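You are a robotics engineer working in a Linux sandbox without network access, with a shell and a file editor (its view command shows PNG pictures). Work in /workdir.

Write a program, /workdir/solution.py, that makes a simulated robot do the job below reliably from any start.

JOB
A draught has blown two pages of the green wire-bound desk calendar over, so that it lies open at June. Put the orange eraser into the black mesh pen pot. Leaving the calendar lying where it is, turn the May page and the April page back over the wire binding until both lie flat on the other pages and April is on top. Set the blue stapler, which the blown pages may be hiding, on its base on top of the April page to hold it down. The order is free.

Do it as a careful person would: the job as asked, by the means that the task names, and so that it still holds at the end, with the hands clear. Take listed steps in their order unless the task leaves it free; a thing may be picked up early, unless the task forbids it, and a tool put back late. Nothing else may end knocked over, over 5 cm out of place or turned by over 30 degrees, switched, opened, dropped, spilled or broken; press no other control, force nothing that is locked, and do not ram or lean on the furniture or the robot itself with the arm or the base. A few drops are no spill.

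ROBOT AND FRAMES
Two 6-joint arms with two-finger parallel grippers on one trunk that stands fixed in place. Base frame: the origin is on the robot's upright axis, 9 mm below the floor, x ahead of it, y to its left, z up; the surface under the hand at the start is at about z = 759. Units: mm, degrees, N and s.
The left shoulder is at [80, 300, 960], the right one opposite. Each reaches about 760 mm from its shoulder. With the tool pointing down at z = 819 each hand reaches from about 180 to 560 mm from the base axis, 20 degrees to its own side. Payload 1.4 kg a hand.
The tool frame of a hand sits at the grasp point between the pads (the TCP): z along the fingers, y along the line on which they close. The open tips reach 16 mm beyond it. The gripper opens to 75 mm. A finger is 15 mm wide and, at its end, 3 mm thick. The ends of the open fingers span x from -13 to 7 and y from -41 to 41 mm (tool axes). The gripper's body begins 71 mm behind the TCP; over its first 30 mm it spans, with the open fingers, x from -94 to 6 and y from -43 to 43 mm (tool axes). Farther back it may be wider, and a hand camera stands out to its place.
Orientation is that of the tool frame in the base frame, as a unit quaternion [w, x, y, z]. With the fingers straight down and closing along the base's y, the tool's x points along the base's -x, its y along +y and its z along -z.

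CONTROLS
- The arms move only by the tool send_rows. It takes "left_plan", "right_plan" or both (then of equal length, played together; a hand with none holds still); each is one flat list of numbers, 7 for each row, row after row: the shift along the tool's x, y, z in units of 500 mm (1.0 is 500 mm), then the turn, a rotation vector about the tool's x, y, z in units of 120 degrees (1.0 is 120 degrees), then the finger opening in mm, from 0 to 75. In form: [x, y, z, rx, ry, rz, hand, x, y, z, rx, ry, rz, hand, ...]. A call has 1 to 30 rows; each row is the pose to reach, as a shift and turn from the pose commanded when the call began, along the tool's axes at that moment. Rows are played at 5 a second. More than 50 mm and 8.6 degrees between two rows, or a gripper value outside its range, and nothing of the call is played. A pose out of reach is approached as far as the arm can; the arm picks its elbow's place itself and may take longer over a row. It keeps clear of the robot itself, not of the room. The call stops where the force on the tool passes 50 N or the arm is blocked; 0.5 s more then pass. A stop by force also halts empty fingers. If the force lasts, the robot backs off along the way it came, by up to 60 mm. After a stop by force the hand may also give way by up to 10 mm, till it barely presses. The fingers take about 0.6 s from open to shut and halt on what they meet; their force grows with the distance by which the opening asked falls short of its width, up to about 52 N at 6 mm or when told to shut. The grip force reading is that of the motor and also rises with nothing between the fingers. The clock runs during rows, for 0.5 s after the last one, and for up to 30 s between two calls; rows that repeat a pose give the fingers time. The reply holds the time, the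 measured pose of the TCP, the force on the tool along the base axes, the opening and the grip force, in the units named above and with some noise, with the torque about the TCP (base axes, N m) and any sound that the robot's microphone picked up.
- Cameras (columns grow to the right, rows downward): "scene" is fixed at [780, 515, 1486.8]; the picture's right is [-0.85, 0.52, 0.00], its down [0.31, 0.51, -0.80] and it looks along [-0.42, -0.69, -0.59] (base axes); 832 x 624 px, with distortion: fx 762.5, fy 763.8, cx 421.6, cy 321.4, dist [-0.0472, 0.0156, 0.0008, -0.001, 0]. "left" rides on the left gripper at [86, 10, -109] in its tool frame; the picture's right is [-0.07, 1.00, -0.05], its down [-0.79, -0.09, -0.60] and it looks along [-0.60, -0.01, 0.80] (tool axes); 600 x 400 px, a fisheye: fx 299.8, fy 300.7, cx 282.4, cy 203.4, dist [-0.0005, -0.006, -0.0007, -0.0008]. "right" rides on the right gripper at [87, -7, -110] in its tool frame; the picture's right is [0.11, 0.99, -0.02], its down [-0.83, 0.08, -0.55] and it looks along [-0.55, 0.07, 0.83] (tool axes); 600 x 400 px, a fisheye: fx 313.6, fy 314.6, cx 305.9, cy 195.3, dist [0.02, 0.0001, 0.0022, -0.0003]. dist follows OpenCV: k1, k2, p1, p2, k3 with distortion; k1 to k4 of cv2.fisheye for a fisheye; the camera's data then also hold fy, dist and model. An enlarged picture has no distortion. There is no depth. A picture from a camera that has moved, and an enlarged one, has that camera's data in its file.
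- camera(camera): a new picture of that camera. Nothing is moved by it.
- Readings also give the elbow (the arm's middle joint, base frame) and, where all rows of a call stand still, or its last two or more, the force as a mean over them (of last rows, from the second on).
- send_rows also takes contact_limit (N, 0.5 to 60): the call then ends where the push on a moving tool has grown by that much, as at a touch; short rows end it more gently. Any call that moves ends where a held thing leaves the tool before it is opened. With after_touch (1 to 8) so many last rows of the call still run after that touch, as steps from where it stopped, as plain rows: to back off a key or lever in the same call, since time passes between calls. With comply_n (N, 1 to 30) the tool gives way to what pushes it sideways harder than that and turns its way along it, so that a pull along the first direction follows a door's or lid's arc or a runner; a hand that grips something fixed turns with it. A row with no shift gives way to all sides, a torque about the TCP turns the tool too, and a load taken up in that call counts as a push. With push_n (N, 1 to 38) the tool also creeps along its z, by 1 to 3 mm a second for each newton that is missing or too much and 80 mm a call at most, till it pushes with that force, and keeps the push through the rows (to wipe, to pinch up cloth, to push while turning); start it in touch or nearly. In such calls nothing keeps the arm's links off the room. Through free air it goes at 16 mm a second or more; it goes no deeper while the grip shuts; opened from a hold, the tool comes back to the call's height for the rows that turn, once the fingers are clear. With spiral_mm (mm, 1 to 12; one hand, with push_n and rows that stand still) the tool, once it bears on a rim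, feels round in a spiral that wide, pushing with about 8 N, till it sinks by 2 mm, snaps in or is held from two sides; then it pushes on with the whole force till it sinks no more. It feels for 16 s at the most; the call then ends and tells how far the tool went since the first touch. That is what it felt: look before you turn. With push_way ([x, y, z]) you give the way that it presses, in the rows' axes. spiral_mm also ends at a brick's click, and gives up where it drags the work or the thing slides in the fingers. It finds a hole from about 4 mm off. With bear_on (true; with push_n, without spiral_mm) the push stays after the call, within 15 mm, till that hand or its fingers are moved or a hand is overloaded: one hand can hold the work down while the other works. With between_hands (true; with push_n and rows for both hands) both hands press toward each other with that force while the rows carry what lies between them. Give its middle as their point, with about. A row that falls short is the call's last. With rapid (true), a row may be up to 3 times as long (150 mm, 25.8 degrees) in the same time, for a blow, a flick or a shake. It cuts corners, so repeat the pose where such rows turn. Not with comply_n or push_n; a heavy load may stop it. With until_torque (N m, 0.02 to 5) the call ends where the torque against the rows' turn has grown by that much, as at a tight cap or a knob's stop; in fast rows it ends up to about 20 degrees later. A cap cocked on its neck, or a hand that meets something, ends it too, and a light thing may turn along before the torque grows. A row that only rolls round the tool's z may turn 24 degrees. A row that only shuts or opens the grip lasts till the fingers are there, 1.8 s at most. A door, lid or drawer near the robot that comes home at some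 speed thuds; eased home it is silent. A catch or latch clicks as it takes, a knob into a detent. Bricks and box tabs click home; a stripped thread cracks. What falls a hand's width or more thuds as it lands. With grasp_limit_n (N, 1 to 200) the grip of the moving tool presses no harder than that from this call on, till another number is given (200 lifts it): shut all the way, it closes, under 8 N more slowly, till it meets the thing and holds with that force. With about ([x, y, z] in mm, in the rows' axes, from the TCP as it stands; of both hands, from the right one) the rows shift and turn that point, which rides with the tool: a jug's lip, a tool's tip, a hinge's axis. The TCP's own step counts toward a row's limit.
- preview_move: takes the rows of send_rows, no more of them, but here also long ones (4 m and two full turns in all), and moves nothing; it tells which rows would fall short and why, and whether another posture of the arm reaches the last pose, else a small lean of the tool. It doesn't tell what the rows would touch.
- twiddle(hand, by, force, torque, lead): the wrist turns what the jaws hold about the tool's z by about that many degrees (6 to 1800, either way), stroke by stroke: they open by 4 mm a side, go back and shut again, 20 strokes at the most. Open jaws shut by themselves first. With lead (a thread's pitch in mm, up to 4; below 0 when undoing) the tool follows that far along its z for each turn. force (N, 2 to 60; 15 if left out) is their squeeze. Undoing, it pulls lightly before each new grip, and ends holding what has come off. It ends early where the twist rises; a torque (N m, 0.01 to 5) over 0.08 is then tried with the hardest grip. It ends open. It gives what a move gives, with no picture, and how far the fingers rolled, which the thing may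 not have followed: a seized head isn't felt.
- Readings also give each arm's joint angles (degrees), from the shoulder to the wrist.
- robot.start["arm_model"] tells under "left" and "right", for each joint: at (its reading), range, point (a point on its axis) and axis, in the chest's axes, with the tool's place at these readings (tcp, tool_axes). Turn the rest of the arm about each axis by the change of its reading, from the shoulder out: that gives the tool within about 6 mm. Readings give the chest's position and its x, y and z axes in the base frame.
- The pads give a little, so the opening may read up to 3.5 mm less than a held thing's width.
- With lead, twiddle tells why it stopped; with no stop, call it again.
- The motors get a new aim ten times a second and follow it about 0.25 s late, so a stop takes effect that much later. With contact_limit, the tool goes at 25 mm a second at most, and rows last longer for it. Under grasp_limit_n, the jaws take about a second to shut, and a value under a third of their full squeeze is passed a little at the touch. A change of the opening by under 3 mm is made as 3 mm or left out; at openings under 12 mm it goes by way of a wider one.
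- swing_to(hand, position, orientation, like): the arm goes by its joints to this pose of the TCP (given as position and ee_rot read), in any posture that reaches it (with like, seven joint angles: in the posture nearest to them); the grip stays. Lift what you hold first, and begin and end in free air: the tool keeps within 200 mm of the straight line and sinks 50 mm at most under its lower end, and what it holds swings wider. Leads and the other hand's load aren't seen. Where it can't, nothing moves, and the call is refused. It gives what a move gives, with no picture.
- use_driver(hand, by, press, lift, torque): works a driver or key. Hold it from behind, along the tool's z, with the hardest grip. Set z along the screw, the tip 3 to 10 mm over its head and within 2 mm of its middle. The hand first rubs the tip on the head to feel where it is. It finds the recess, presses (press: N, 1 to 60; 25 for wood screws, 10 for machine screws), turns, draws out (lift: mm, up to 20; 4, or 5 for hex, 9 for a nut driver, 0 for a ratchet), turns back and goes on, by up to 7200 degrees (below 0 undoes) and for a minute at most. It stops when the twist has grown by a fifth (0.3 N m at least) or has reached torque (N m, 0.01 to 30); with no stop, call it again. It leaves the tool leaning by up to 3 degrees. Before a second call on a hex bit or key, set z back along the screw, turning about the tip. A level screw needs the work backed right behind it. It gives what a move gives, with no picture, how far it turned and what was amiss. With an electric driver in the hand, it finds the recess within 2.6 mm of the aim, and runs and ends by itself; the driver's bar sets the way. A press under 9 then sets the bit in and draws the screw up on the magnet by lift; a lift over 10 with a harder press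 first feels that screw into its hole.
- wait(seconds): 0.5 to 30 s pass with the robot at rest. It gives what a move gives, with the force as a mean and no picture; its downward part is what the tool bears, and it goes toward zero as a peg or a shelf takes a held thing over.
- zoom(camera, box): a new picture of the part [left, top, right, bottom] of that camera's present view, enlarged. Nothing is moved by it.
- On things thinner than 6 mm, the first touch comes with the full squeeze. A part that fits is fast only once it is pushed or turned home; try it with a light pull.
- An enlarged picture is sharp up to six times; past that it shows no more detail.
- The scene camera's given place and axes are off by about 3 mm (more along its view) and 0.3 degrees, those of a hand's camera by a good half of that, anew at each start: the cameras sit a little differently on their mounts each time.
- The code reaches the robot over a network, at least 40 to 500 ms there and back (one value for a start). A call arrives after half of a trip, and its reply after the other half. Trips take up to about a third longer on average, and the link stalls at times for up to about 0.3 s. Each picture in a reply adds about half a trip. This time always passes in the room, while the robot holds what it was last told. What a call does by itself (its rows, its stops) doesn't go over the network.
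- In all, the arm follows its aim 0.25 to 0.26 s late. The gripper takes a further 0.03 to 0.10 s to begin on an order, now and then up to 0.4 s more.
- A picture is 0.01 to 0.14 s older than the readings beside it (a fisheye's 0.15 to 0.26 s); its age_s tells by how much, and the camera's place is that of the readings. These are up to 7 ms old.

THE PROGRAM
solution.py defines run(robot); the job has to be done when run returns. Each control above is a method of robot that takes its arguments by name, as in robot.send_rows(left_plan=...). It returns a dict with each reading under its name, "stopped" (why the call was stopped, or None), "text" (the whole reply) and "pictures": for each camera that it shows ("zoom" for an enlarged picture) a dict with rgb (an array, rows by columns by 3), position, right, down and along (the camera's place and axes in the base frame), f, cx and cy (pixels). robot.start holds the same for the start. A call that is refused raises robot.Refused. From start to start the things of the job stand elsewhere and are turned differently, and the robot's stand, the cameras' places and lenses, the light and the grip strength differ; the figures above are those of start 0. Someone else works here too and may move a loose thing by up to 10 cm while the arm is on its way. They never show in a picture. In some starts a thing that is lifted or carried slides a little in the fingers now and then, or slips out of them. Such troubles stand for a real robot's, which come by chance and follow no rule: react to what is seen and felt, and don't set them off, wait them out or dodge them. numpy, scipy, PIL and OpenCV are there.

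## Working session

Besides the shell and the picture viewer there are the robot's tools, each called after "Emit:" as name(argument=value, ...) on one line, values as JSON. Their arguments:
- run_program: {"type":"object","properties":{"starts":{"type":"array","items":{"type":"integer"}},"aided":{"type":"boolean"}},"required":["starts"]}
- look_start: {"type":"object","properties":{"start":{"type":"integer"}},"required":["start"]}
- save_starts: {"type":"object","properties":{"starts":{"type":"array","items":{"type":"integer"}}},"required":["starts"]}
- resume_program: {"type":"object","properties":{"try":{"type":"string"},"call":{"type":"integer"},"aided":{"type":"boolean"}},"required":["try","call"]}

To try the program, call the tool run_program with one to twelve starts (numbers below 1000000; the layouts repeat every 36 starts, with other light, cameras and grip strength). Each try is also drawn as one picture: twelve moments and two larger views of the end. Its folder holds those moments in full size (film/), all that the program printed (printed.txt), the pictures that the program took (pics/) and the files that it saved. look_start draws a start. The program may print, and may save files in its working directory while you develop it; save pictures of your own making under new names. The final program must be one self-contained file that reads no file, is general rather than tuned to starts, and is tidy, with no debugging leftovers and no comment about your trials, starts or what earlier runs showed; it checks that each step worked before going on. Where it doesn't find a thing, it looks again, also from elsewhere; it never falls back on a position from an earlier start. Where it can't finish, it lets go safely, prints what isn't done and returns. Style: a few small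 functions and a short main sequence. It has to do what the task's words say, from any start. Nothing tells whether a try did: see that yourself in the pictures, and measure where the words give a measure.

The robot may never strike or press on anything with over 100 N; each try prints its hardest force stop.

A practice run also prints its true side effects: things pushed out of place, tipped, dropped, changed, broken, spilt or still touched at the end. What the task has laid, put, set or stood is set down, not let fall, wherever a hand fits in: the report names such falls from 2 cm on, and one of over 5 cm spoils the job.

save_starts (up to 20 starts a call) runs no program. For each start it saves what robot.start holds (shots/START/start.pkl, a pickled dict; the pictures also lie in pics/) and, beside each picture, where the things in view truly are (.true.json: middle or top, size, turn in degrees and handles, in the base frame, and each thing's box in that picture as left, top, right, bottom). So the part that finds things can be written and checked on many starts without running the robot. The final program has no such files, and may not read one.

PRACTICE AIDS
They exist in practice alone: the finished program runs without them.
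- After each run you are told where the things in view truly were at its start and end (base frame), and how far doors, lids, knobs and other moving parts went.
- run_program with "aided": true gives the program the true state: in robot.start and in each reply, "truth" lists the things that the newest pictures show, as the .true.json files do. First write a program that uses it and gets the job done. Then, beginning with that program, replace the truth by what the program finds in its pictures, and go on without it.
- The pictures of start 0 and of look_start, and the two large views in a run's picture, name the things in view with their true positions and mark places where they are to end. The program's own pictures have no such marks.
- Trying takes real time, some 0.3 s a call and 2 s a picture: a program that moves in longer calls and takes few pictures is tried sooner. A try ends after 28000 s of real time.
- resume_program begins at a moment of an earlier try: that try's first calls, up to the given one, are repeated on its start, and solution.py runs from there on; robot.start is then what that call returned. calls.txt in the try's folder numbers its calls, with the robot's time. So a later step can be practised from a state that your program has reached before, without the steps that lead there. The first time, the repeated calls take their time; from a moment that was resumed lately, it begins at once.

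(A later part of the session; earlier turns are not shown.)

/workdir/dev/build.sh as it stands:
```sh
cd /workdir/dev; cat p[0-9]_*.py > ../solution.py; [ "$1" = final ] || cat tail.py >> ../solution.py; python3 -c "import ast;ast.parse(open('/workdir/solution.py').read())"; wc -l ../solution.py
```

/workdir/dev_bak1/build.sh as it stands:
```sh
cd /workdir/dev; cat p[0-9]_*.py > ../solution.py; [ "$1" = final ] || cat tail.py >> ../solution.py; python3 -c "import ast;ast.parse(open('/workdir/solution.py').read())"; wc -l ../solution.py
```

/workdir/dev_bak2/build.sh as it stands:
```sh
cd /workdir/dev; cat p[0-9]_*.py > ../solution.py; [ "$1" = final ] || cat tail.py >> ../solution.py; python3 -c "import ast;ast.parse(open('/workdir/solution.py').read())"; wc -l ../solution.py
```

```bash
cd /workdir && sh dev/build.sh final; wc -l solution.py; cat solution.py | sed -n 1,520p
```

```text
1038 ../solution.py
1038 solution.py
"""Tidy the desk: eraser into the pen pot, calendar back to April, stapler on top.

Lengths are in mm, angles in degrees, poses are 4x4 matrices in the calendar's frame.
That frame sits in the middle of the wire binding: x runs across the lying pages,
y along the binding, z up. Cameras and arms learn where they stand in it by looking
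at the calendar.
"""
from collections import namedtuple
from contextlib import suppress
from itertools import product

import cv2
import numpy as np
from numpy.linalg import inv
from scipy.optimize import least_squares, minimize
from scipy.spatial.transform import Rotation

X, Y, Z = np.eye(3)

HALF_WIDTH, PAGE_LENGTH, STAND_LENGTH = 108.7, 139, 170.5  # of the calendar
DESK, PAGE_TOP = -6, 3.5  # heights


class Stuck(Exception):
    """A step cannot be carried on."""


# ---------------------------------------------------------------- geometry

def turn(vector):
    return Rotation.from_rotvec(vector, degrees=True).as_matrix()


def pose(position=(0, 0, 0), rotation=np.eye(3)):
    result = np.zeros(rotation.shape[:-2] + (4, 4))
    result[..., :3, :3], result[..., :3, 3], result[..., 3, 3] = rotation, position, 1
    return result


def yawed(angle):
    return pose(rotation=turn(angle * Z))


def apply(frame, points):
    return np.asarray(points, float) @ frame[:3, :3].T + frame[:3, 3]


def within(frame, points):
    return (np.asarray(points, float) - frame[:3, 3]) @ frame[:3, :3]


def shifted(frame, shift):
    return pose(shift) @ frame


def gap(start, end):
    """Shift and rotation vector that lead from start to end."""
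    rotation = Rotation.from_matrix(end[..., :3, :3] @ inv(start[..., :3, :3]))
    return end[..., :3, 3] - start[..., :3, 3], rotation.as_rotvec(degrees=True)


def heading(vector):
    return np.degrees(np.arctan2(vector[1], vector[0]))


def length(vectors):
    return np.linalg.norm(vectors, axis=-1)


def grid(xs, ys, z):
    return np.stack(np.broadcast_arrays(*np.meshgrid(xs, ys, indexing="ij"), z), -1).astype(float)


def box(xs, ys, zs):
    return np.array(list(product(xs, ys, zs)), float)


def outside(points, low, high):
    """Distance of points from a box, negative within it."""
    beyond = np.maximum(low - points, points - high)
    return length(beyond.clip(0)) + beyond.max(-1).clip(None, 0)


def page_frame(angle):
    """Frame of a page that is turned open by this angle."""
    return pose(rotation=turn(-angle * Y))


def floor_under(point):
    return PAGE_TOP if -7 < point[0] < STAND_LENGTH and abs(point[1]) < HALF_WIDTH else DESK


# ---------------------------------------------------------------- pictures

class View:
    """A picture, its camera's pose, and its tones against the bare desk."""

    def __init__(self, picture, correction):
        axes = np.array([picture[name] for name in ("right", "down", "along")]).T
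        self.place = correction @ pose(picture["position"], Rotation.from_matrix(axes).as_matrix())
        self.focal = np.array([picture["f"], picture.get("fy", picture["f"])])
        self.middle = np.array([picture["cx"], picture["cy"]])
        self.lens = np.array(picture.get("dist", np.zeros(5)), float)
        self.fisheye = picture.get("model") == "fisheye"
        rgb = cv2.GaussianBlur(np.float32(picture["rgb"]), (0, 0), 0.7)
        self.clear = np.float32(rgb.max(2) > 3)
        self.log_rgb = np.log(rgb + 6)
        self.balance(self.desk_colour())

    def desk_colour(self):
        points = grid(range(-200, 320, 10), range(-450, 400, 10), DESK)
        colours = self.sample(self.log_rgb, points)[self.sees(points)]
        colours = colours if len(colours) > 50 else self.log_rgb.reshape(-1, 3)
        light = colours.mean(1)
        return np.median(colours[light > np.percentile(light, 80) - 0.35], 0)

    def balance(self, desk):
        """Tones are logarithms of lightness, greenness and blueness; the desk's are zero."""
        red, green, blue = np.moveaxis(self.log_rgb - desk, 2, 0)
        self.tones = np.dstack([(red + green + blue) / 3, green - (red + blue) / 2, blue - red])
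        self.colours = np.exp([red, green, blue])

    def pixels(self, points):
        local = within(self.place, points)
        flat = local[..., :2] / np.maximum(local[..., 2:], 1e-3)
        radius = np.maximum(length(flat)[..., None], 1e-9)
        if self.fisheye:
            angle = np.arctan(radius)
            flat = flat * angle / radius * np.polyval([*self.lens[::-1], 1], angle ** 2)
        else:
            square = np.minimum(radius, 1.5) ** 2
            flat = flat * (1 + self.lens[0] * square + self.lens[1] * square ** 2)
        return np.clip(flat * self.focal + self.middle, -9999, 9999)

    def point_at(self, pixel, height):
        flat = (pixel - self.middle) / self.focal
        if self.fisheye:
            flat = flat * np.tan(length(flat)) / max(length(flat), 1e-9)
        ray = self.place[:3, :3] @ [*flat, 1]
        return self.place[:3, 3] + ray * (height - self.place[2, 3]) / min(ray[2], -1e-3)

    def sample(self, image, points):
        pixels = np.float32(self.pixels(points))
        values = cv2.remap(image, pixels.reshape(-1, *pixels.shape[-2:]), None,
                           cv2.INTER_LINEAR, borderMode=cv2.BORDER_CONSTANT)
        return values.reshape(pixels.shape[:-1] + image.shape[2:])

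    def sees(self, points):
        return self.sample(self.clear, points) > 0.99

    def beside(self, points, tangents, distance):
        """Points that appear this far to one side of a curve."""
        across = np.cross(tangents, points - self.place[:3, 3])
        return points + distance * across / length(across)[..., None]

    def outline(self, points):
        return cv2.convexHull(np.float32(self.pixels(points)))

    def hide(self, points):
        cv2.fillConvexPoly(self.clear, np.int32(self.outline(points)), 0)


# ---------------------------------------------------------------- finding the calendar

# The print of a month: bands of one tone each, from an upper edge to the foot of the page.
# An edge gives x at evenly spaced places across the page.
PRINTS = {
    "June": [((0.15, -0.05, 0.25), [-1, -1]),
             ((-0.4, -0.08, 0.25), [17, 19, 19, 16, 26, 21, 29, 32]),
             ((-0.35, 0, -0.12), [30, 40, 46, 39, 45, 44, 50, 60]),
             ((-0.5, 0.35, 0.2), [64, 66, 68, 64, 64])],
    "April": [((0.2, -0.07, 0.18), [-1, -1]),
              ((-0.5, 0.1, -0.2), [41, 43, 45, 44, 40, 28, 18, 9]),
              ((-0.65, 0.1, -0.05), [68, 68])],
}


def drawn_calendar(month, points):
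    """Tones of the calendar, open at this month, at points of its own frame."""
    x, y = points[..., 0], points[..., 1]
    tones = np.zeros(points.shape, np.float32)
    for tone, edge in PRINTS[month]:
        tones[x > np.interp(y, np.linspace(-HALF_WIDTH, HALF_WIDTH, len(edge)), edge)] = tone
    tones[(x > 101) | (x > 86.5) & ((y > 0) | (y < -101))] = 0.15, 0, 0.03
    tones[x > 128] = -0.1, 0.07, 0.05
    tones[x > PAGE_LENGTH] = -0.55, 0.12, 0.07
    tones[(x < 7) & (abs(y) < 102) & (abs(y % 9.43 - 4.7) < 2)] = -0.8, 0, 0
    tones[(x < -1) | (x > STAND_LENGTH) | (abs(y) > HALF_WIDTH)] = 0
    return tones


def blurred(image, width):
    return cv2.GaussianBlur(image, (0, 0), width).reshape(image.shape)


def pattern(tones, weight, width):
    """Detail of about this width, freed from shading, glare and local contrast."""
    def mean(image, span):
        return blurred(image * weight, span) / (blurred(weight, span) + 1e-3)

    detail = mean(tones, width) - mean(tones, 4 * width)
    power = mean((detail ** 2).sum(2, keepdims=True), 5 * width)
    return weight * detail / np.sqrt(power + 0.03 ** 2)


def likeness(first, second):
    return float((first * second).sum() / np.sqrt((first ** 2).sum() * (second ** 2).sum() + 1e-9))


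def spot_calendar(view, month):
    """The most likely pose of the calendar anywhere on the desk, to within a centimetre."""
    points = grid(range(-2, 190, 4), range(-124, 125, 4), PAGE_TOP)
    model = pattern(drawn_calendar(month, points), np.ones_like(points[..., :1], np.float32), 1.5)
    desk = grid(range(-320, 400, 4), range(-420, 420, 4), PAGE_TOP)
    found = []
    for yaw in range(-40, 41, 4):
        frame = yawed(yaw)
        world = apply(frame, desk)
        seen = pattern(view.sample(view.tones, world), np.float32(view.sees(world))[..., None], 1.5)
        _, score, _, (column, row) = cv2.minMaxLoc(cv2.matchTemplate(seen, model, cv2.TM_CCORR))
        found.append((score, frame @ pose(desk[row, column] - points[0, 0])))
    return max(found, key=lambda entry: entry[0])[1]


def fit_calendar(view, month, guess, freedoms):
    """Refine a pose of the calendar in its plane (3) or in space (6), and rate the fit from 0 to 1."""
    xs = np.arange(1, 183, 1.5)
    heights = np.interp(xs, [0, PAGE_LENGTH, PAGE_LENGTH + 8], [PAGE_TOP + 1, PAGE_TOP - 1, 0])
    points = grid(xs, np.arange(-120, 121, 1.5), heights[:, None])
    drawn = np.mean([drawn_calendar(month, points + step)
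                     for step in box([-0.5, 0, 0.5], [-0.5, 0, 0.5], [0])], 0)

    def varied(change):
        x, y, yaw, z, roll, pitch = np.pad(change, (0, 6 - freedoms))
        return guess @ pose([85 + x, y, z], turn([roll, pitch, yaw])) @ pose(-85 * X)

    def misfit(change):
        tones = view.sample(view.tones, apply(varied(change), points))
        return (pattern(tones, weight, width) - model)[::stride, ::stride].ravel()

    def slopes(change):
        base = misfit(change)
        return np.transpose([(misfit(change + step) - base) / 0.2 for step in 0.2 * np.eye(len(change))])

    for width, stride in ((4, 3), (2, 2), (1, 1)):
        weight = np.float32(view.sees(apply(guess, points)))[..., None]
        model = pattern(drawn, weight, width)
        fit = least_squares(misfit, np.zeros(freedoms), slopes, loss="soft_l1",
                            f_scale=0.4, x_scale=3, ftol=1e-3, max_nfev=15)
        guess = varied(fit.x)
    return guess, likeness(fit.fun + model.ravel(), model.ravel()) * min(1, weight.mean() / 0.5)


def find_calendar(view, month):
    """The calendar's pose in a hand's view, tried from where it is expected and from where it is spotted."""
    return max((fit_calendar(view, month, guess, 6) for guess in (np.eye(4), spot_calendar(view, month))),
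               key=lambda fit: fit[1])


def raised_page_angle(views):
    """The angle at which the three free edges of a blown page best meet edges in the pictures."""
    corners = np.array([[25, -1, 0], [PAGE_LENGTH - 1, -1, 0], [PAGE_LENGTH - 1, 1, 0], [25, 1, 0]])
    angles = np.arange(100, 185, 0.25)
    corners = np.array([apply(page_frame(angle), corners * [1, HALF_WIDTH, 1]) for angle in angles])
    points = np.linspace(corners[:, :-1], corners[:, 1:], 60, axis=2)
    tangents = np.diff(corners, axis=1)[:, :, None]
    scores = np.zeros(len(angles))
    for view in views:
        sides = [view.beside(points, tangents, distance) for distance in (-2.5, 2.5)]
        steps = view.sample(view.tones, sides[0]) - view.sample(view.tones, sides[1])
        steps = np.tanh(steps / 0.15) * (view.sees(sides[0]) & view.sees(sides[1]))[..., None]
        scores += length(steps.reshape(len(angles), 9, 20, 3).mean(2)).mean(1)
    return angles[blurred(scores, 2).argmax()]


# ---------------------------------------------------------------- finding the loose things

# A thing's frame stands on the middle of its footprint, x along its length.
# A shape is a whole size and the corners of the coloured part.
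Thing = namedtuple("Thing", "frame size score coloured", defaults=[None])
Shape = namedtuple("Shape", "size coloured")

POT_SIZE = np.array([81, 81, 99])
ERASER_SHAPES = [Shape((62, 22, 12), box([-29.5, 7.5], [-11, 11], [0, 12])),
                 Shape((62, 12, 22), box([-29.5, 7.5], [-6, 6], [0, 22]))]
STAPLER_COVER = np.vstack([
    box([-69], [-14, 14], [25, 36]), box([-58], [-17.5, 17.5], [24, 38]), box([-50], [-10, 10], [45]),
    box([20], [-9, 9], [55.5]), box([52], [-17, 17], [39, 50]), box([68], [-10, 10], [42, 53])])
STAPLER_SHAPES = [Shape((150, 38, 56), STAPLER_COVER)] + [  # on its base, or on a side with the cover toward y
    Shape((150, 56, 38), STAPLER_COVER[:, [0, 2, 1]] * [way, 1, 1] + [0, -28, 19]) for way in (1, -1)]


def middle_of(thing):
    return apply(thing.frame, thing.size[2] / 2 * Z)


def corners_of(thing):
    return apply(thing.frame, box([-0.5, 0.5], [-0.5, 0.5], [0, 1]) * thing.size)


def pot_scores(view, places):
    """How well pots at these (x, y, scale) show a thin dark rim above a dark foot."""
    angles = np.linspace(0, 2 * np.pi, 40, endpoint=False)
    ring = np.c_[np.cos(angles), np.sin(angles), 0 * angles]
    feet = (places * [1, 1, 0] + DESK * Z)[:, None]
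    scales = places[:, 2, None, None]
    light = np.where(view.clear > 0, view.tones[..., 0], np.float32(np.nan))
    rim = feet + scales * (ring * (POT_SIZE[0] / 2 - 1) + (POT_SIZE[2] - 2.5) * Z)
    flanks = [view.sample(light, view.beside(rim, np.cross(Z, ring), d)) for d in (-5, 5)]
    ridge = np.minimum(*flanks) - view.sample(light, rim)
    far_side = np.sum((feet - view.place[:3, 3]) * ring, -1, keepdims=True) > -POT_SIZE[0] / 2
    inner, outer = [view.sample(light, feet + ring * (scales * POT_SIZE[0] / 2 + d) + 8 * far_side * Z)
                    for d in (-4, 4)]
    return (2 * np.tanh(np.nan_to_num(ridge) / 0.4).clip(0).mean(1)
            + np.tanh(np.nan_to_num(outer - inner) / 0.5).clip(0).mean(1)) / 3


def find_pot(view):
    def best(places):
        scores = pot_scores(view, places)
        return places[scores.argmax()], scores.max()

    feet = grid(range(-200, 250, 3), range(-400, 400, 3), DESK)
    dark = view.sample(view.tones, feet)[..., 0] < -0.3
    feet = feet[np.where(view.sees(feet), dark, view.sees(feet + POT_SIZE[2] * Z))][:30000]
    if not len(feet):
        return None
    place, score = max((best(feet * [1, 1, 0] + scale * Z) for scale in (0.92, 0.96, 1, 1.04, 1.08)),
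                       key=lambda entry: entry[1])
    for step in (1, 0.5):
        span = np.arange(-4, 5) * step
        place, score = best(place + box(span, span, span / 100))
    return Thing(pose([*place[:2], DESK]), POT_SIZE * place[2], score) if score > 0.35 else None


def orange(view):
    red, green, blue = view.colours
    return (red - blue > 0.3 * np.maximum(red, 0.9)) & (abs((red - green) / (red - blue + 1e-6) - 0.62) < 0.22)


def deep_blue(view, depth):
    return (view.tones[..., 2] > depth) & (view.colours[2] - view.colours[0] > 0.08)


def blobs(view, mask):
    """Convex outlines of the compact patches of a mask."""
    mask = cv2.morphologyEx(np.uint8(mask * view.clear), cv2.MORPH_CLOSE, np.ones((3, 3)))
    mask = cv2.morphologyEx(mask, cv2.MORPH_OPEN, np.ones((3, 3)))
    contours = cv2.findContours(mask, cv2.RETR_EXTERNAL, cv2.CHAIN_APPROX_SIMPLE)[0]
    rim = np.float32([[0.5, 0], [0, 0.5], [-0.5, 0], [0, -0.5]])
    return [cv2.convexHull((np.float32(contour) + rim).reshape(-1, 2)) for contour in contours
            if cv2.contourArea(contour) > max(40, 0.7 * cv2.contourArea(cv2.convexHull(contour)))]


def coverage(outline, pixels):
    """How far each pixel lies inside a convex outline, as a share from 0 to 1."""
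    corners = outline[:, 0]
    normals = (np.roll(corners, -1, 0) - corners)[:, ::-1] * [-1, 1]
    normals /= length(normals)[:, None] + 1e-9
    return np.clip((pixels @ normals.T - (normals * corners).sum(1)).min(1) / 2 + 0.5, 0, 1)


def coloured_outline(view, frame, corners):
    """Outline of a coloured part; a sleeve is open at its ends, so its far lower edge is left out."""
    eye = within(frame, view.place[:3, 3])
    return view.outline(apply(frame, corners[(corners[:, 2] > 0) | (eye[1] / corners[:, 1] > 1)]))


def fit_shape(view, blob, shape):
    """The ways to lay a shape on the desk so that its coloured part covers a blob."""
    moments = cv2.moments(blob)
    centre = np.array([moments["m10"], moments["m01"]]) / moments["m00"]
    middle = (shape.coloured.min(0) + shape.coloured.max(0)) / 2
    spot = view.point_at(centre, floor_under(view.point_at(centre, middle[2])) + middle[2])

    def frame(x, y, yaw):
        return pose(spot + [x, y, -middle[2]], turn(yaw * Z)) @ pose(-middle * [1, 1, 0])

    def outline(place):
        return coloured_outline(view, frame(*place[:3]), shape.coloured * (1 + place[3] / 100))

    def mismatch(place):
        drawn = coverage(outline(place), pixels)
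        return abs(drawn - seen).sum() / np.maximum(drawn, seen).sum() + (place[3] / 50) ** 2

    if length(spot) > 360 or not 0.3 < moments["m00"] / (cv2.contourArea(outline((0, 0, 45, 0))) + 1) < 2.5:
        return []
    span = np.linspace(-0.9, 0.9, 60) * np.ptp(blob, axis=0).max()
    pixels = np.float32(grid(span, span, 0) @ turn(25 * Z))[..., :2] + np.float32(centre)
    pixels = pixels[cv2.remap(view.clear, pixels, None, cv2.INTER_NEAREST) > 0]
    seen = coverage(blob, pixels)
    first = min(([0, 0, yaw, 0] for yaw in range(0, 360, 15)), key=mismatch)
    fits = [minimize(mismatch, start, method="Nelder-Mead",
                     options={"initial_simplex": start + 5 * np.eye(5, 4), "xatol": 0.2, "fatol": 0.002})
            for start in (first, np.add(first, [0, 0, 180, 0]))]
    return [Thing(frame(*fit.x[:3]), np.multiply(shape.size, 1 + fit.x[3] / 100), 1 - fit.fun,
                  shape.coloured * (1 + fit.x[3] / 100)) for fit in fits if fit.fun < 0.3]


def best_fit(view, masks, shapes, merit=lambda fit: fit.score):
    return max((fit for mask in masks for blob in blobs(view, mask) for shape in shapes
                for fit in fit_shape(view, blob, shape)), key=merit, default=None)


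def find_eraser(view):
    """The eraser, with x toward its bare white end."""
    def tint(frame):
        return length(view.sample(view.tones, apply(frame, tip)) - [0.1, 0, 0]).mean()

    eraser = best_fit(view, [orange(view)], ERASER_SHAPES)
    if eraser is None:
        return None
    tip = box(range(11, 27, 2), [-4, 0, 4], [eraser.size[2]])
    return eraser._replace(frame=min(eraser.frame, eraser.frame @ pose(-22 * X, turn(180 * Z)), key=tint))


def upright(stapler):
    return stapler.size[2] > stapler.size[1]


def find_stapler(view):
    """The stapler; which face it lies on is told by its cover's outline and by where its dark base shows."""
    def merit(fit):
        ys, zs = ([-0.4, 0.4], [0.07]) if upright(fit) else ([-0.43], [0.1, 0.9])
        base = apply(fit.frame, box(np.linspace(-0.4, 0.4, 20), ys, zs) * fit.size)
        bare = length(view.sample(view.tones, base)) < 0.5
        return fit.score - 0.3 * bare.mean() + 0.02 * upright(fit)

    return best_fit(view, [deep_blue(view, depth) for depth in (0.35, 0.45, 0.55, 0.65)], STAPLER_SHAPES, merit)


# ---------------------------------------------------------------- the arms

TIP = 16  # from the tool's centre to the fingertips
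WIDE_OPEN, FULL_GRIP = 75, 200
SHOULDER_UP = -np.eye(6)[1]  # the change of joint angles that raises the whole arm


def hand_pose(tip, yaw, lean, roll=0):
    """Tool pose with the fingertips at tip, leaning from straight down toward the heading yaw."""
    rotation = Rotation.from_euler("ZYZ", [yaw, 180 - lean, roll], degrees=True)
    return pose(tip, rotation.as_matrix()) @ pose(-TIP * Z)


def hand_balls(opening):
    """Balls (x, y, z, radius) in the tool frame that fill the fingers, the gripper's body and the camera."""
    half = np.array([[-4, opening / 2 + 4, -5, 8], [-8, opening / 2 + 7, -35, 13],
                     [-38, opening / 2 + 5, -40, 13], [-18, 22, -85, 25], [-70, 22, -85, 25]])
    return np.vstack([half, half * [1, -1, 1, 1], [-44, 0, -120, 42], [93, 0, -118, 20]])


class Arm:
    """An arm's kinematics, corrected by what its camera has seen, and its plain moves."""

    def __init__(self, robot, side, base):
        start, model = robot.start, robot.start["arm_model"][side]
        self.robot, self.side, self.base = robot, side, base
        self.sign = 1 if side == "left" else -1
        self.live = np.ptp(model["range"], axis=1) > 0
        self.rest, self.limits, points, axes = (np.array(model[key])[self.live]
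                                                for key in ("at", "range", "point", "axis"))
        self.points, self.axes = points + start["chest position"], axes / length(axes)[:, None]
        rotation = Rotation.from_quat(np.roll(start[side + "_ee_rot"], -1))
        self.rest_tool = pose(start[side + "_position"], rotation.as_matrix())
        self.errors = np.zeros(9)  # of the six joint readings and of the base's place
        self.sightings = []
        self.read(start)
        self.aim, self.jaws, self.trim = self.angles, WIDE_OPEN, np.zeros(3)

    def read(self, reply):
        self.angles = np.array(reply[self.side + "_joint angles"])[self.live]
        self.opening = reply[self.side + "_opening"]

    def pause(self):
        self.read(self.robot.wait(seconds=0.5))

    @property
    def holds(self):
        return self.opening > self.jaws + 6

    def chain(self, angles, base=np.eye(4)):
        """Tool poses, joint points and joint axes for rows of joint angles."""
        motion, points, axes = base, [], []
        for point, axis, angle in zip(self.points, self.axes, (np.atleast_2d(angles) - self.rest).T):
            rotation = turn(np.outer(angle, axis))
            motion = motion @ pose(point - rotation @ point, rotation)
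            points.append(motion[:, :3] @ [*point, 1])
            axes.append(motion[:, :3, :3] @ axis)
        return motion @ self.rest_tool, np.stack(points, 1), np.stack(axes, 1)

    def true_chain(self, angles, errors=None):
        errors = self.errors if errors is None else errors
        return self.chain(angles + errors[:6], shifted(self.base, errors[6:]))

    @property
    def tool(self):
        return self.true_chain(self.angles)[0][0]

    def postures(self, goals):
        """Joint readings for each tool pose, and by how far each of them misses it."""
        goals = np.reshape(goals, (-1, 4, 4))
        angles = np.tile(self.limits.mean(1), (len(goals), 1))
        for _ in range(25):
            tools, points, axes = self.true_chain(angles)
            shift, rotation = gap(tools, goals)
            miss = np.hstack([shift, 200 * np.radians(rotation)])
            slopes = np.dstack([np.cross(axes, tools[:, None, :3, 3] - points), 200 * axes])
            step = np.linalg.solve(slopes @ slopes.swapaxes(1, 2) + 25 * np.eye(6), slopes @ miss[..., None])
            step = np.degrees(step[..., 0])
            angles = angles + step / np.maximum(1, abs(step).max(1, keepdims=True) / 20)
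        return angles, length(miss)

    def learn(self, true_tool):
        """Fit the errors to all sightings of the calendar, trusting those near this posture most."""
        def misfit(errors):
            centres = self.true_chain(angles, errors)[0] @ inv(tools) @ pose(85 * X)
            shift, rotation = gap(pose(85 * X), centres)
            return np.r_[(np.hstack([shift, 2 * rotation]) / doubt).ravel(), errors[:6] / 2.5, errors[6:] / 10]

        self.sightings.append((self.angles, true_tool))
```

```bash
cd /workdir && sed -n 520,1100p solution.py
```

```text
        self.sightings.append((self.angles, true_tool))
        angles, tools = map(np.array, zip(*self.sightings))
        doubt = (1 + length(angles - self.angles) / 40 + 0.3 * np.arange(len(tools))[::-1])[:, None]
        self.errors = least_squares(misfit, self.errors, loss="soft_l1", f_scale=2).x

    def view(self):
        """A picture from the hand's camera with the gripper blanked out."""
        self.pause()
        picture = self.robot.camera(camera=self.side)["pictures"][self.side]
        view = View(picture, self.tool @ inv(self.chain(self.angles)[0][0]))
        half = self.opening / 2
        finger = np.vstack([box([-8, 8], [half - 2, half + 5], [TIP + 1]), box([-94, 7], [half, half + 30], [-71])])
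        for part in (finger, finger * [1, -1, 1], box([-94, 7], [-45, 0, 45], [-71, -130])):
            view.hide(apply(self.tool, part))
        return view

    def rows(self, path):
        """A path of joint angles as the robot takes it."""
        shift, rotation = gap(np.eye(4), inv(self.chain(self.aim)[0]) @ self.chain(path)[0])
        rows = np.c_[shift / 500, rotation / 120, np.full(len(path), self.jaws)]
        return {self.side + "_plan": rows.ravel().tolist()}

    def allows(self, poses):
        """Whether the robot's own check finds these poses in reach and clear of its body."""
        path = self.postures(poses)[0]
        path = np.vstack([np.linspace(self.aim, path[0], 4) + 10 * SHOULDER_UP, path])
        return "fall short" not in self.robot.preview_move(**self.rows(path))["text"]

    def play(self, path, **options):
        """Follow a path of joint angles, keeping track of the commanded posture."""
        for first in range(0, len(path), 25):
            part, sag = path[first:first + 25], self.aim - self.angles
            reply = self.robot.send_rows(**self.rows(part), **options)
            self.read(reply)
            if reply["stopped"] or "out of reach" in reply["text"]:
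                self.aim = self.angles if reply["stopped"] else self.angles + sag
                raise Stuck(f"the {self.side} arm stopped: {reply['stopped'] or 'out of reach'}")
            self.aim = part[-1]

    def through(self, postures):
        """Rows of joint angles that lead from the present aim through these postures."""
        path = [self.aim]
        for posture in postures:
            shift, rotation = gap(*self.chain([path[-1], posture])[0])
            count = max(length(shift) / 25, length(rotation) / 5, length(posture - path[-1]) / 4.5)
            path += list(np.linspace(path[-1], posture, int(np.ceil(count)) + 1)[1:])
        return path[1:] + path[-1:]

    def line(self, *goals, step=15):
        """Move the tool straight to each pose in turn."""
        poses = [self.true_chain(self.aim)[0][0]]
        for goal in goals:
            start = poses[-1]
            shift, rotation = gap(start, shifted(goal, self.trim))
            shares = np.linspace(0, 1, int(max(length(shift), 4 * length(rotation)) / step) + 2)[1:]
            poses += [pose(start[:3, 3] + share * shift, turn(share * rotation) @ start[:3, :3]) for share in shares]
        path, miss = self.postures(poses[1:])
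        if miss.max() > 10:
            raise Stuck(f"the {self.side} arm cannot reach")
        self.play(path.clip(*(self.limits + [1, -1]).T))

    def settle(self, goal, tolerance=2):
        """Trim the aim against sag and friction, but never so far as to push things about."""
        for _ in range(4):
            error = goal[:3, 3] - self.tool[:3, 3]
            if length(error) < tolerance:
                break
            self.trim = (self.trim + 0.8 * error).clip([-12, -12, -9], [12, 12, 20])
            self.line(goal)

    def grip(self, opening, force=FULL_GRIP):
        self.jaws = min(opening, WIDE_OPEN)
        with suppress(Stuck):  # whether a thing is held is told by the opening
            self.play([self.aim], grasp_limit_n=force)


# ---------------------------------------------------------------- moving and looking about the desk

FINDERS = {"eraser": find_eraser, "pot": find_pot, "stapler": find_stapler}
# Other things may stand anywhere except before the calendar, over it, and high above the desk.
FREE_SPACE = [([-900, -330, -99], [100, 170, 900]), ([-900, -170, -99], [240, 170, 900]),
              ([-900, -900, 220], [900, 900, 900])]
BASE_PLATE = [-200, -400, 0], [182, 400, 878]  # in the robot's own frame
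NO_LOAD = np.zeros((0, 3))
UNFIT = 1000  # the cost of a pose that is out of reach or meets something


def tightness(room, ample):
    """Cost of having less than ample room."""
    return 10 * (1 - room / ample).clip(0) ** 2 + UNFIT * (room < 0)


def round_about(spot):
    return [spot + 110 * step for step in (0 * X, -Y, X, -X, Y)]


class Desk:
    """What is known of the desk, and the moves and looks that depend on it."""

    def __init__(self, robot):
        self.robot, self.month, self.page_angle = robot, "June", 135
        self.things, self.last_view = {}, None
        self.load, self.picked_at = NO_LOAD, None  # corners of the held thing in the tool frame; its grasp
        self.base = inv(pose([480, 0, 759]))  # straight ahead, until the calendar has been seen
        scene = View(robot.start["pictures"]["scene"], self.base)
        calendar, score = fit_calendar(scene, self.month, spot_calendar(scene, self.month), 3)
        if score > 0.25:
            self.base = inv(calendar) @ self.base
        self.arms = [Arm(robot, side, self.base) for side in ("left", "right")]

    def distances(self, points, target):
        """How far points are from the things found so far, the robot, and the blown pages with what they hide."""
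        result = {name: outside(within(thing.frame, points), -thing.size / 2, thing.size * [0.5, 0.5, 1])
                  for name, thing in self.things.items()}
        if "pot" in self.things:
            local, size = within(self.things["pot"].frame, points), self.things["pot"].size
            result["pot"] = outside(np.dstack([length(local[..., :2]), local[..., 2]]), -np.inf, size[1:] * [0.5, 1])
        result["robot"] = outside(within(self.base, points), *BASE_PLATE)
        if self.page_angle:
            result["pages"] = outside(within(page_frame(self.page_angle), points), [0, -HALF_WIDTH, -1],
                                      [PAGE_LENGTH, HALF_WIDTH, 1 if target == "pages" else 90])
        return result

    def strain(self, arm, angles, target=None):
        """Cost of postures for coming near joint limits, the desk, things, or the unexplored surroundings.

        Fingers that are at work on a target may come near it and near the desk.
        """
        tools, joints, _ = arm.true_chain(angles)
        balls = np.vstack([hand_balls(arm.jaws), np.pad(self.load, ((0, 0), (0, 1)))])
        hand = tools[:, None, :3, 3] + balls[:, :3] @ tools[:, :3, :3].swapaxes(1, 2)
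        points = np.hstack([hand, joints[:, 4:], np.linspace(joints[:, 2], joints[:, 3], 4, axis=1)])
        radii = np.r_[balls[:, 3], [42] * 6]
        excused = UNFIT * np.r_[balls[:, 2] > -60, [0] * 6] * (target is not None)
        calendar = outside(points, [0, -HALF_WIDTH, DESK], [STAND_LENGTH, HALF_WIDTH, PAGE_TOP])
        height = np.minimum(points[..., 2] - DESK, calendar) - radii + excused
        room = np.min([distance - radii + excused * (name == target)
                       for name, distance in self.distances(points, target).items()], 0)
        astray = np.min([outside(points, *corners) for corners in FREE_SPACE], 0) + radii
        slack = np.minimum(angles - arm.limits[:, 0] - [0, 0, 18, 0, 0, 0], arm.limits[:, 1] - angles) - 4
        return (tightness(slack.min(1), 20) + tightness(height.min(1) - 2, 15)
                + tightness(room.min(1) - 3, 20) + astray.max(1).clip(0) / 4)

    def rank(self, arm, plans, target=None):
        """The fit ones of plans (cost, poses), cheapest first. Each begins in free air, then works on the target."""
        costs, poses = map(np.array, zip(*plans))
        for index in reversed(range(poses.shape[1])):
            angles, miss = arm.postures(poses[:, index])
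            costs = (costs + self.strain(arm, angles, target if index else None)
                     + length(angles - arm.aim) / 200 + UNFIT * (miss > 1))
            costs, poses = costs[costs < UNFIT], poses[costs < UNFIT]
            if not len(costs):
                break
        return sorted(zip(costs, poses), key=lambda plan: plan[0])

    def cost(self, arm, plans, target):
        return min((cost for cost, _ in self.rank(arm, plans, target)), default=UNFIT)

    def choose(self, plans, target=None):
        """The poses of the cheapest plan that the robot allows."""
        for _, poses in self.rank(self.arm, plans, target)[:60]:
            if self.arm.allows(poses):
                return poses
        raise Stuck(f"the {self.arm.side} arm has no room or no reach")

    def swing(self, goal):
        """Go through free air, raising the shoulder on the way as far as things require."""
        def cost(path):
            return self.strain(arm, np.array(path)).sum() + 0.3 * len(path)

        arm = self.arm
        end = arm.postures(goal)[0][0]
        arm.trim = np.zeros(3)
        arm.play(min((arm.through([arm.aim + first * SHOULDER_UP, end + last * SHOULDER_UP, end])
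                      for first, last in product((0, 8, 16, 28), repeat=2)), key=cost))

    def park(self):
        self.swing(self.base @ hand_pose([270, 290 * self.arm.sign, 1000], 0, 15))

    def use(self, arm):
        """Change to an arm; if it is new to the work, it takes its bearings from the calendar."""
        if arm is not self.arm:
            self.park()
            self.arm = arm
        for spot in round_about(80 * X):
            if not arm.sightings:
                self.look_at(spot)
        if not arm.sightings:
            raise Stuck("the calendar is not to be seen")

    def scene(self):
        return View(self.robot.camera(camera="scene")["pictures"]["scene"], self.base)

    def look(self):
        """The hand camera's view; where it shows the calendar well, the arm's errors are fitted anew."""
        arm, view = self.arm, self.arm.view()
        shown = view.sees(grid(range(0, 171, 10), range(-114, 115, 12), PAGE_TOP))
        if shown.mean() > 0.7 and shown.mean(0)[[0, -1]].min() > 0.4:
            calendar, score = find_calendar(view, self.month)
            least_score, most_tilt = (0.5, 0.1) if arm.sightings else (0.42, 0.2)
            if score > least_score and length(calendar[:2, 2]) < most_tilt:
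                mount = inv(arm.tool) @ view.place
                arm.learn(inv(calendar) @ arm.tool)
                view.place = arm.tool @ mount
        self.last_view = view
        return view

    def look_at(self, spot):
        viewpoints = product(range(-75, 76, 15), range(0, 61, 5), (120, 150, 190))
        self.swing(*self.choose((lean / 5 + abs(back - 150) / 10, [hand_pose(spot, yaw, lean) @ pose(-back * Z)])
                                for yaw, lean, back in viewpoints))
        return self.look()

    def spots_for(self, name, spot):
        """Where to look for a thing: where it was last, where the scene camera sees it, and all around."""
        if name in self.things:
            yield spot
            del self.things[name]
        glimpse = FINDERS[name](self.scene())
        if glimpse:
            yield middle_of(glimpse)
        yield from round_about(spot)

    def seek(self, name, spot):
        """Find a thing with the hand's camera, or failing that with the scene camera and the arm out of its way."""
        for place in self.spots_for(name, spot):
            found = FINDERS[name](self.look_at(place))
            if found and length((middle_of(found) - place)[:2]) > 60:
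                found = FINDERS[name](self.look_at(middle_of(found)))
            if found:
                break
        else:
            self.park()
            found = FINDERS[name](self.scene())
        if not found:
            raise Stuck(f"the {name} is not to be seen")
        self.things[name] = found
        return found

    def approach(self, name, plans_for):
        """Hover before a thing, following it if it has been moved, and return the plan that fits it."""
        for _ in range(4):
            thing = self.things[name]
            self.swing(self.choose(plans_for(thing), name)[0])
            view = self.look()
            seen = FINDERS[name](view)
            shift = seen and seen.frame[:3, 3] - thing.frame[:3, 3]
            if seen and length(shift) < 25:
                sight = middle_of(seen) - view.place[:3, 3]
                level = sight * [1, 1, 0] / length(sight)  # a low view judges distance poorly
                self.things[name] = seen._replace(frame=shifted(seen.frame, -level * (level @ shift)))
                plan = self.choose(plans_for(self.things[name]), name)
                self.swing(plan[0])
                return plan
            self.seek(name, middle_of(seen or thing))
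        raise Stuck(f"the {name} is not where it was seen")


# ---------------------------------------------------------------- plans: (cost, tool poses) to choose from

def eraser_plans(eraser):
    """Take it across its width. Fingers that come at a skew swivel it into line as they shut."""
    leans = 0, 10, 20, 25, 30, 35, 40, 45, 48
    for flip, skew, lean, x in product((0, 180), range(-50, 51, 10), leans, (-20, -8, 0, 10)):
        if abs(x) < 24 - skew ** 2 / 125:
            grasp = eraser.frame @ yawed(flip) @ hand_pose([x, 0, 0.5 + lean / 9], skew, lean)
            away = 40 * Z - 45 * grasp[:3, 2]
            yield (skew ** 2 / 200 + abs(lean - 42) / 5 + abs(x - (-8 if lean > 25 else 10)) / 3,
                   [shifted(grasp, share * away) for share in (1, 0.6, 0.3, 0)])


def pot_plans(pot, load):
    """Dip fingertips and load into the pot, the deeper the slimmer they are, with room before the load's nose."""
    bundle = np.vstack([load, [[-8, 0, TIP], [-27, 0, -6], [7, 0, TIP], [7, 0, -12]]])
    for yaw, lean in product(range(-60, 61, 15), range(0, 51, 5)):
        low, high = np.sort(apply(hand_pose(0, 0, lean), bundle), 0)[[0, -1]]
        spare = pot.size[0] - 6 - (high - low)[0]
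        x = pot.size[0] / 2 - 3 - max(spare / 2, 13) - high[0]
        rim = pot.frame @ pose(pot.size[2] * Z) @ yawed(yaw)
        yield (40 - spare + abs(yaw) / 10 + (lean / 15) ** 2,
               [rim @ hand_pose([x, 0, z], 0, lean) for z in (65, 8 - low[2], -np.clip(spare - 6, 3, 20))])


def page_plans(arm, angle):
    """Slip the shut fingers lengthwise under a corner of the blown pages and lift them past the upright."""
    page = page_frame(angle)
    arc = [apply(page_frame(step), [radius, 92 * arm.sign, 0])
           for step, radius in np.linspace([angle - 8, 121], [70, 112], 7)]
    for yaw, lean, roll in product((0, 15, 30, 45), (24, 30, 36, 42, 50, 58), (65, 90)):
        hand = hand_pose(0, -arm.sign * yaw, lean, arm.sign * roll)
        outward, _, downward = hand[:3, 2] @ page[:3, :3]
        depth = (17 * downward + 14 * np.hypot(outward, downward)) / -outward
        tip = apply(page, [PAGE_LENGTH - 17, 98 * arm.sign, depth])
        under = shifted(hand, tip.clip([-np.inf, -np.inf, DESK + 3]))
        before = under @ pose(-45 * Z)
        yield (depth + abs(yaw - 30) / 8,
               [shifted(before, 50 * Z), before, under, *(shifted(hand, point) for point in arc)])


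def stapler_plans(stapler):
    """Take it astride its middle and set it down well within the April page.

    One that lies on its side is tilted up onto an edge of its base, from where it settles.
    """
    _, width, height = stapler.size
    righting = np.eye(4) if upright(stapler) else pose([0, height / 2, 4], turn(68 * X)) @ pose(width / 2 * Y)
    yaws = [yaw for yaw in range(0, 360, 10) if turn(yaw * Z)[:, 0] @ stapler.frame[:3, 0] > -0.5
            and (abs(yaw % 180 - 90) <= 30 or not upright(stapler))]
    for flip, lean, yaw, x, y in product((0, 180), (0, 10, 20, 28, 35, 42, 48), yaws, (50, 72), (-20, 0, 20)):
        hold = yawed(flip) @ hand_pose([-15 * (lean > 40), 0, 0.38 * height + TIP], 0, lean) @ pose(TIP * Z)
        x = max(x, 14 + abs(turn(yaw * Z)[0]) @ stapler.size / 2)
        grasp, place = stapler.frame @ hold, pose([x, y, PAGE_TOP]) @ yawed(yaw) @ righting @ hold
        yield ((abs(yaw % 180 - 90) + abs(x - 72) + abs(y) + abs(lean - 20)) / 10,
               [grasp @ pose(-115 * Z), grasp, shifted(place, [12, 0, 40]), place, place @ pose(-70 * Z)])


# ---------------------------------------------------------------- checks

def require(condition, trouble):
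    if not condition:
        raise Stuck(trouble)


def eraser_in_pot(view, pot):
    inside = box(range(-30, 31, 2), range(-30, 31, 2), (12, 25, 40))
    inside = apply(pot.frame, inside[length(inside[:, :2]) < 31])
    return view.sample(np.float32(orange(view)), inside).mean() > 0.02


def pot_stands_at(view, pot):
    places = box(range(-10, 11, 2), range(-10, 11, 2), [-0.04, -0.02, 0, 0.02, 0.04])
    return pot_scores(view, places + [*pot.frame[:2, 3], pot.size[0] / POT_SIZE[0]]).max() > 0.35


def shows_april(view):
    (calendar, april), (_, june) = find_calendar(view, "April"), find_calendar(view, "June")
    return april > max(0.5, june + 0.06) and length(calendar[:2, 2]) < 0.1


def between_fingers(view, stapler):
    expected = coloured_outline(view, stapler.frame, stapler.coloured)
    return any(cv2.intersectConvexConvex(expected, blob)[0] > 0.5 * max(map(cv2.contourArea, (expected, blob)))
               for depth in (0.3, 0.55) for blob in blobs(view, deep_blue(view, depth)))


def stands_on_page(stapler):
    overhang = outside(corners_of(stapler)[:, :2], [4, -HALF_WIDTH], [PAGE_LENGTH, HALF_WIDTH])
    return upright(stapler) and overhang.max() < 3


# ---------------------------------------------------------------- the steps

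def use_ablest_arm(desk, *jobs):
    """Change to the arm best placed for jobs (plans, target); the first job counts most."""
    desk.use(min(desk.arms, key=lambda arm: 10 * (arm is not desk.arm) + sum(
        min(desk.cost(arm, *job), UNFIT / (1 + index)) for index, job in enumerate(jobs))))


def pick(desk, name, grasp, force):
    arm, thing = desk.arm, desk.things[name]
    desk.picked_at = grasp
    for _ in range(2):  # a thing that swivels between the fingers may cut the first grip short
        arm.grip(0, force)
    require(abs(arm.opening + 2 - thing.size[1]) < 7, f"the fingers missed the {name}")
    desk.load = within(arm.tool, corners_of(desk.things.pop(name)))


def release(desk, way_out, margin):
    """Open the fingers by a margin and draw them back."""
    desk.arm.grip(desk.arm.opening + margin)
    desk.load, desk.picked_at = NO_LOAD, None
    desk.arm.line(way_out)


def measure_pages(desk):
    desk.page_angle = raised_page_angle([desk.last_view, desk.look_at(np.array([-60, 90 * desk.arm.sign, 40]))])


def take_eraser(desk):
    arm = desk.arm
    arm.grip(56)
    hover, _, near, grasp = desk.approach("eraser", eraser_plans)
    arm.line(near)
    arm.line(shifted(grasp, 3 * Z), step=8)
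    arm.settle(shifted(grasp, 3 * Z))
    arm.trim[2] = min(arm.trim[2], -2)
    arm.line(shifted(grasp, -5 * Z), step=4)  # rest the fingertips lightly beside it
    eraser = desk.things["eraser"]
    pick(desk, "eraser", grasp, 25)
    swivel = (heading(grasp[:3, 1]) - heading(eraser.frame[:3, 1]) + 90) % 180 - 90
    pads = pose(apply(grasp, 12 * Z))
    desk.load = apply(inv(grasp) @ pads @ yawed(swivel) @ inv(pads), corners_of(eraser))
    arm.line(hover)
    require(arm.holds, "the eraser slipped from the fingers")


def lower_into_pot(desk):
    arm = desk.arm
    above, brink, dip = desk.approach("pot", lambda pot: pot_plans(pot, desk.load))
    arm.line(brink)
    arm.settle(brink)
    require(pot_stands_at(arm.view(), desk.things["pot"]), "the pot has been moved")
    require(arm.holds, "the eraser slipped from the fingers")
    arm.line(dip, step=8)
    release(desk, above, 11)


def stow_eraser(desk):
    desk.use(desk.arms[1])
    measure_pages(desk)
    pot = desk.seek("pot", -1.5 * HALF_WIDTH * Y)
    if eraser_in_pot(desk.last_view, pot):
        return
    eraser = desk.seek("eraser", PAGE_LENGTH / 2 * X)
    use_ablest_arm(desk, (list(eraser_plans(eraser)), "eraser"), (list(pot_plans(pot, NO_LOAD)), "pot"))
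    take_eraser(desk)
    lower_into_pot(desk)
    pot = desk.seek("pot", middle_of(desk.things["pot"]))
    require(eraser_in_pot(desk.last_view, pot), "the eraser is not in the pot")


def lift_pages_over(desk):
    arm = desk.arm
    arm.grip(0)
    hover, before, under, *arc = desk.choose(page_plans(arm, desk.page_angle), "pages")
    desk.swing(hover)
    arm.line(before)
    arm.settle(before, 3)
    arm.line(under, *arc, step=11)
    arm.line(arc[-1] @ pose(-30 * Z))
    arm.grip(WIDE_OPEN)


def turn_pages(desk):
    desk.use(min(desk.arms, key=lambda arm: 40 * (arm is not desk.arm)
                 + desk.cost(arm, page_plans(arm, desk.page_angle), "pages")))
    measure_pages(desk)
    lift_pages_over(desk)
    desk.month = "April"
    if not any(shows_april(desk.look_at(spot)) for spot in (70 * X, 30 * X, 100 * X)):
        desk.month = "June"
        raise Stuck("April does not lie flat on top")
    desk.page_angle = 0


def take_stapler(desk, grasp):
    arm, stapler = desk.arm, desk.things["stapler"]
    arm.line(grasp)
    arm.settle(grasp, 3)
    require(between_fingers(arm.view(), stapler), "the stapler has been moved")
    pick(desk, "stapler", grasp, FULL_GRIP if upright(stapler) else 14)  # held by base and cover, it must not staple


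def stand_on_page(desk, grasp, place, way_out):
    arm = desk.arm
    lifted = shifted(grasp, (place[2, 3] + 20 - grasp[2, 3]) * Z)
    arm.line(lifted, step=10)
    arm.settle(lifted, 4)
    arm.line(shifted(place, 20 * Z), shifted(place, 8 * Z), step=12)
    arm.settle(shifted(place, 8 * Z), 3)
    require(arm.holds, "the stapler slipped from the fingers")
    arm.trim[2] -= 13  # let the page take the weight
    arm.line(place, step=4)
    release(desk, way_out, 40)


def set_stapler(desk):
    stapler = desk.seek("stapler", np.array([-0.7 * PAGE_LENGTH, 0, 30]))
    if stands_on_page(stapler):
        return
    use_ablest_arm(desk, (list(stapler_plans(stapler)), "stapler"))
    desk.arm.grip(WIDE_OPEN)
    _, grasp, _, place, way_out = desk.approach("stapler", stapler_plans)
    stapler = desk.things["stapler"]
    take_stapler(desk, grasp)
    stand_on_page(desk, grasp, place, way_out)
    desk.things["stapler"] = stapler._replace(frame=place @ inv(grasp) @ stapler.frame)
    require(stands_on_page(desk.seek("stapler", place[:3, 3])), "the stapler does not stand on the April page")


def let_go(desk):
    """Put back what is still held, and lift the hand clear."""
    arm = desk.arm
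    arm.pause()
    if desk.picked_at is not None and arm.holds:
        if length(arm.tool[:3, 3] - desk.picked_at[:3, 3]) > 15:
            arm.line(shifted(arm.tool, 50 * Z))
            desk.swing(shifted(desk.picked_at, 50 * Z))
            arm.line(desk.picked_at, step=8)
        release(desk, shifted(arm.tool, 10 * Z), 25)
    desk.load, desk.picked_at = NO_LOAD, None
    arm.play(arm.through([arm.aim + 10 * SHOULDER_UP]))


def attempt(desk, step, tries=5):
    """Run a step until it succeeds; returns what went wrong if it never does."""
    for _ in range(tries):
        try:
            return step(desk)
        except (Stuck, desk.robot.Refused) as error:
            trouble = error
        with suppress(Stuck, desk.robot.Refused):
            let_go(desk)
    return trouble


def run(robot):
    desk = Desk(robot)
    steps = [(stow_eraser, "eraser into the pen pot"),
             (turn_pages, "pages turned back to April"),
             (set_stapler, "stapler set on the April page")]
    for index, (step, _) in enumerate(steps):
        trouble = attempt(desk, step)
        if trouble:
            print(f"Not done: {'; '.join(goal for _, goal in steps[index:])} ({trouble}).")
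            break
    if attempt(desk, Desk.park):
        print("Not done: the hand is not drawn back.")
```

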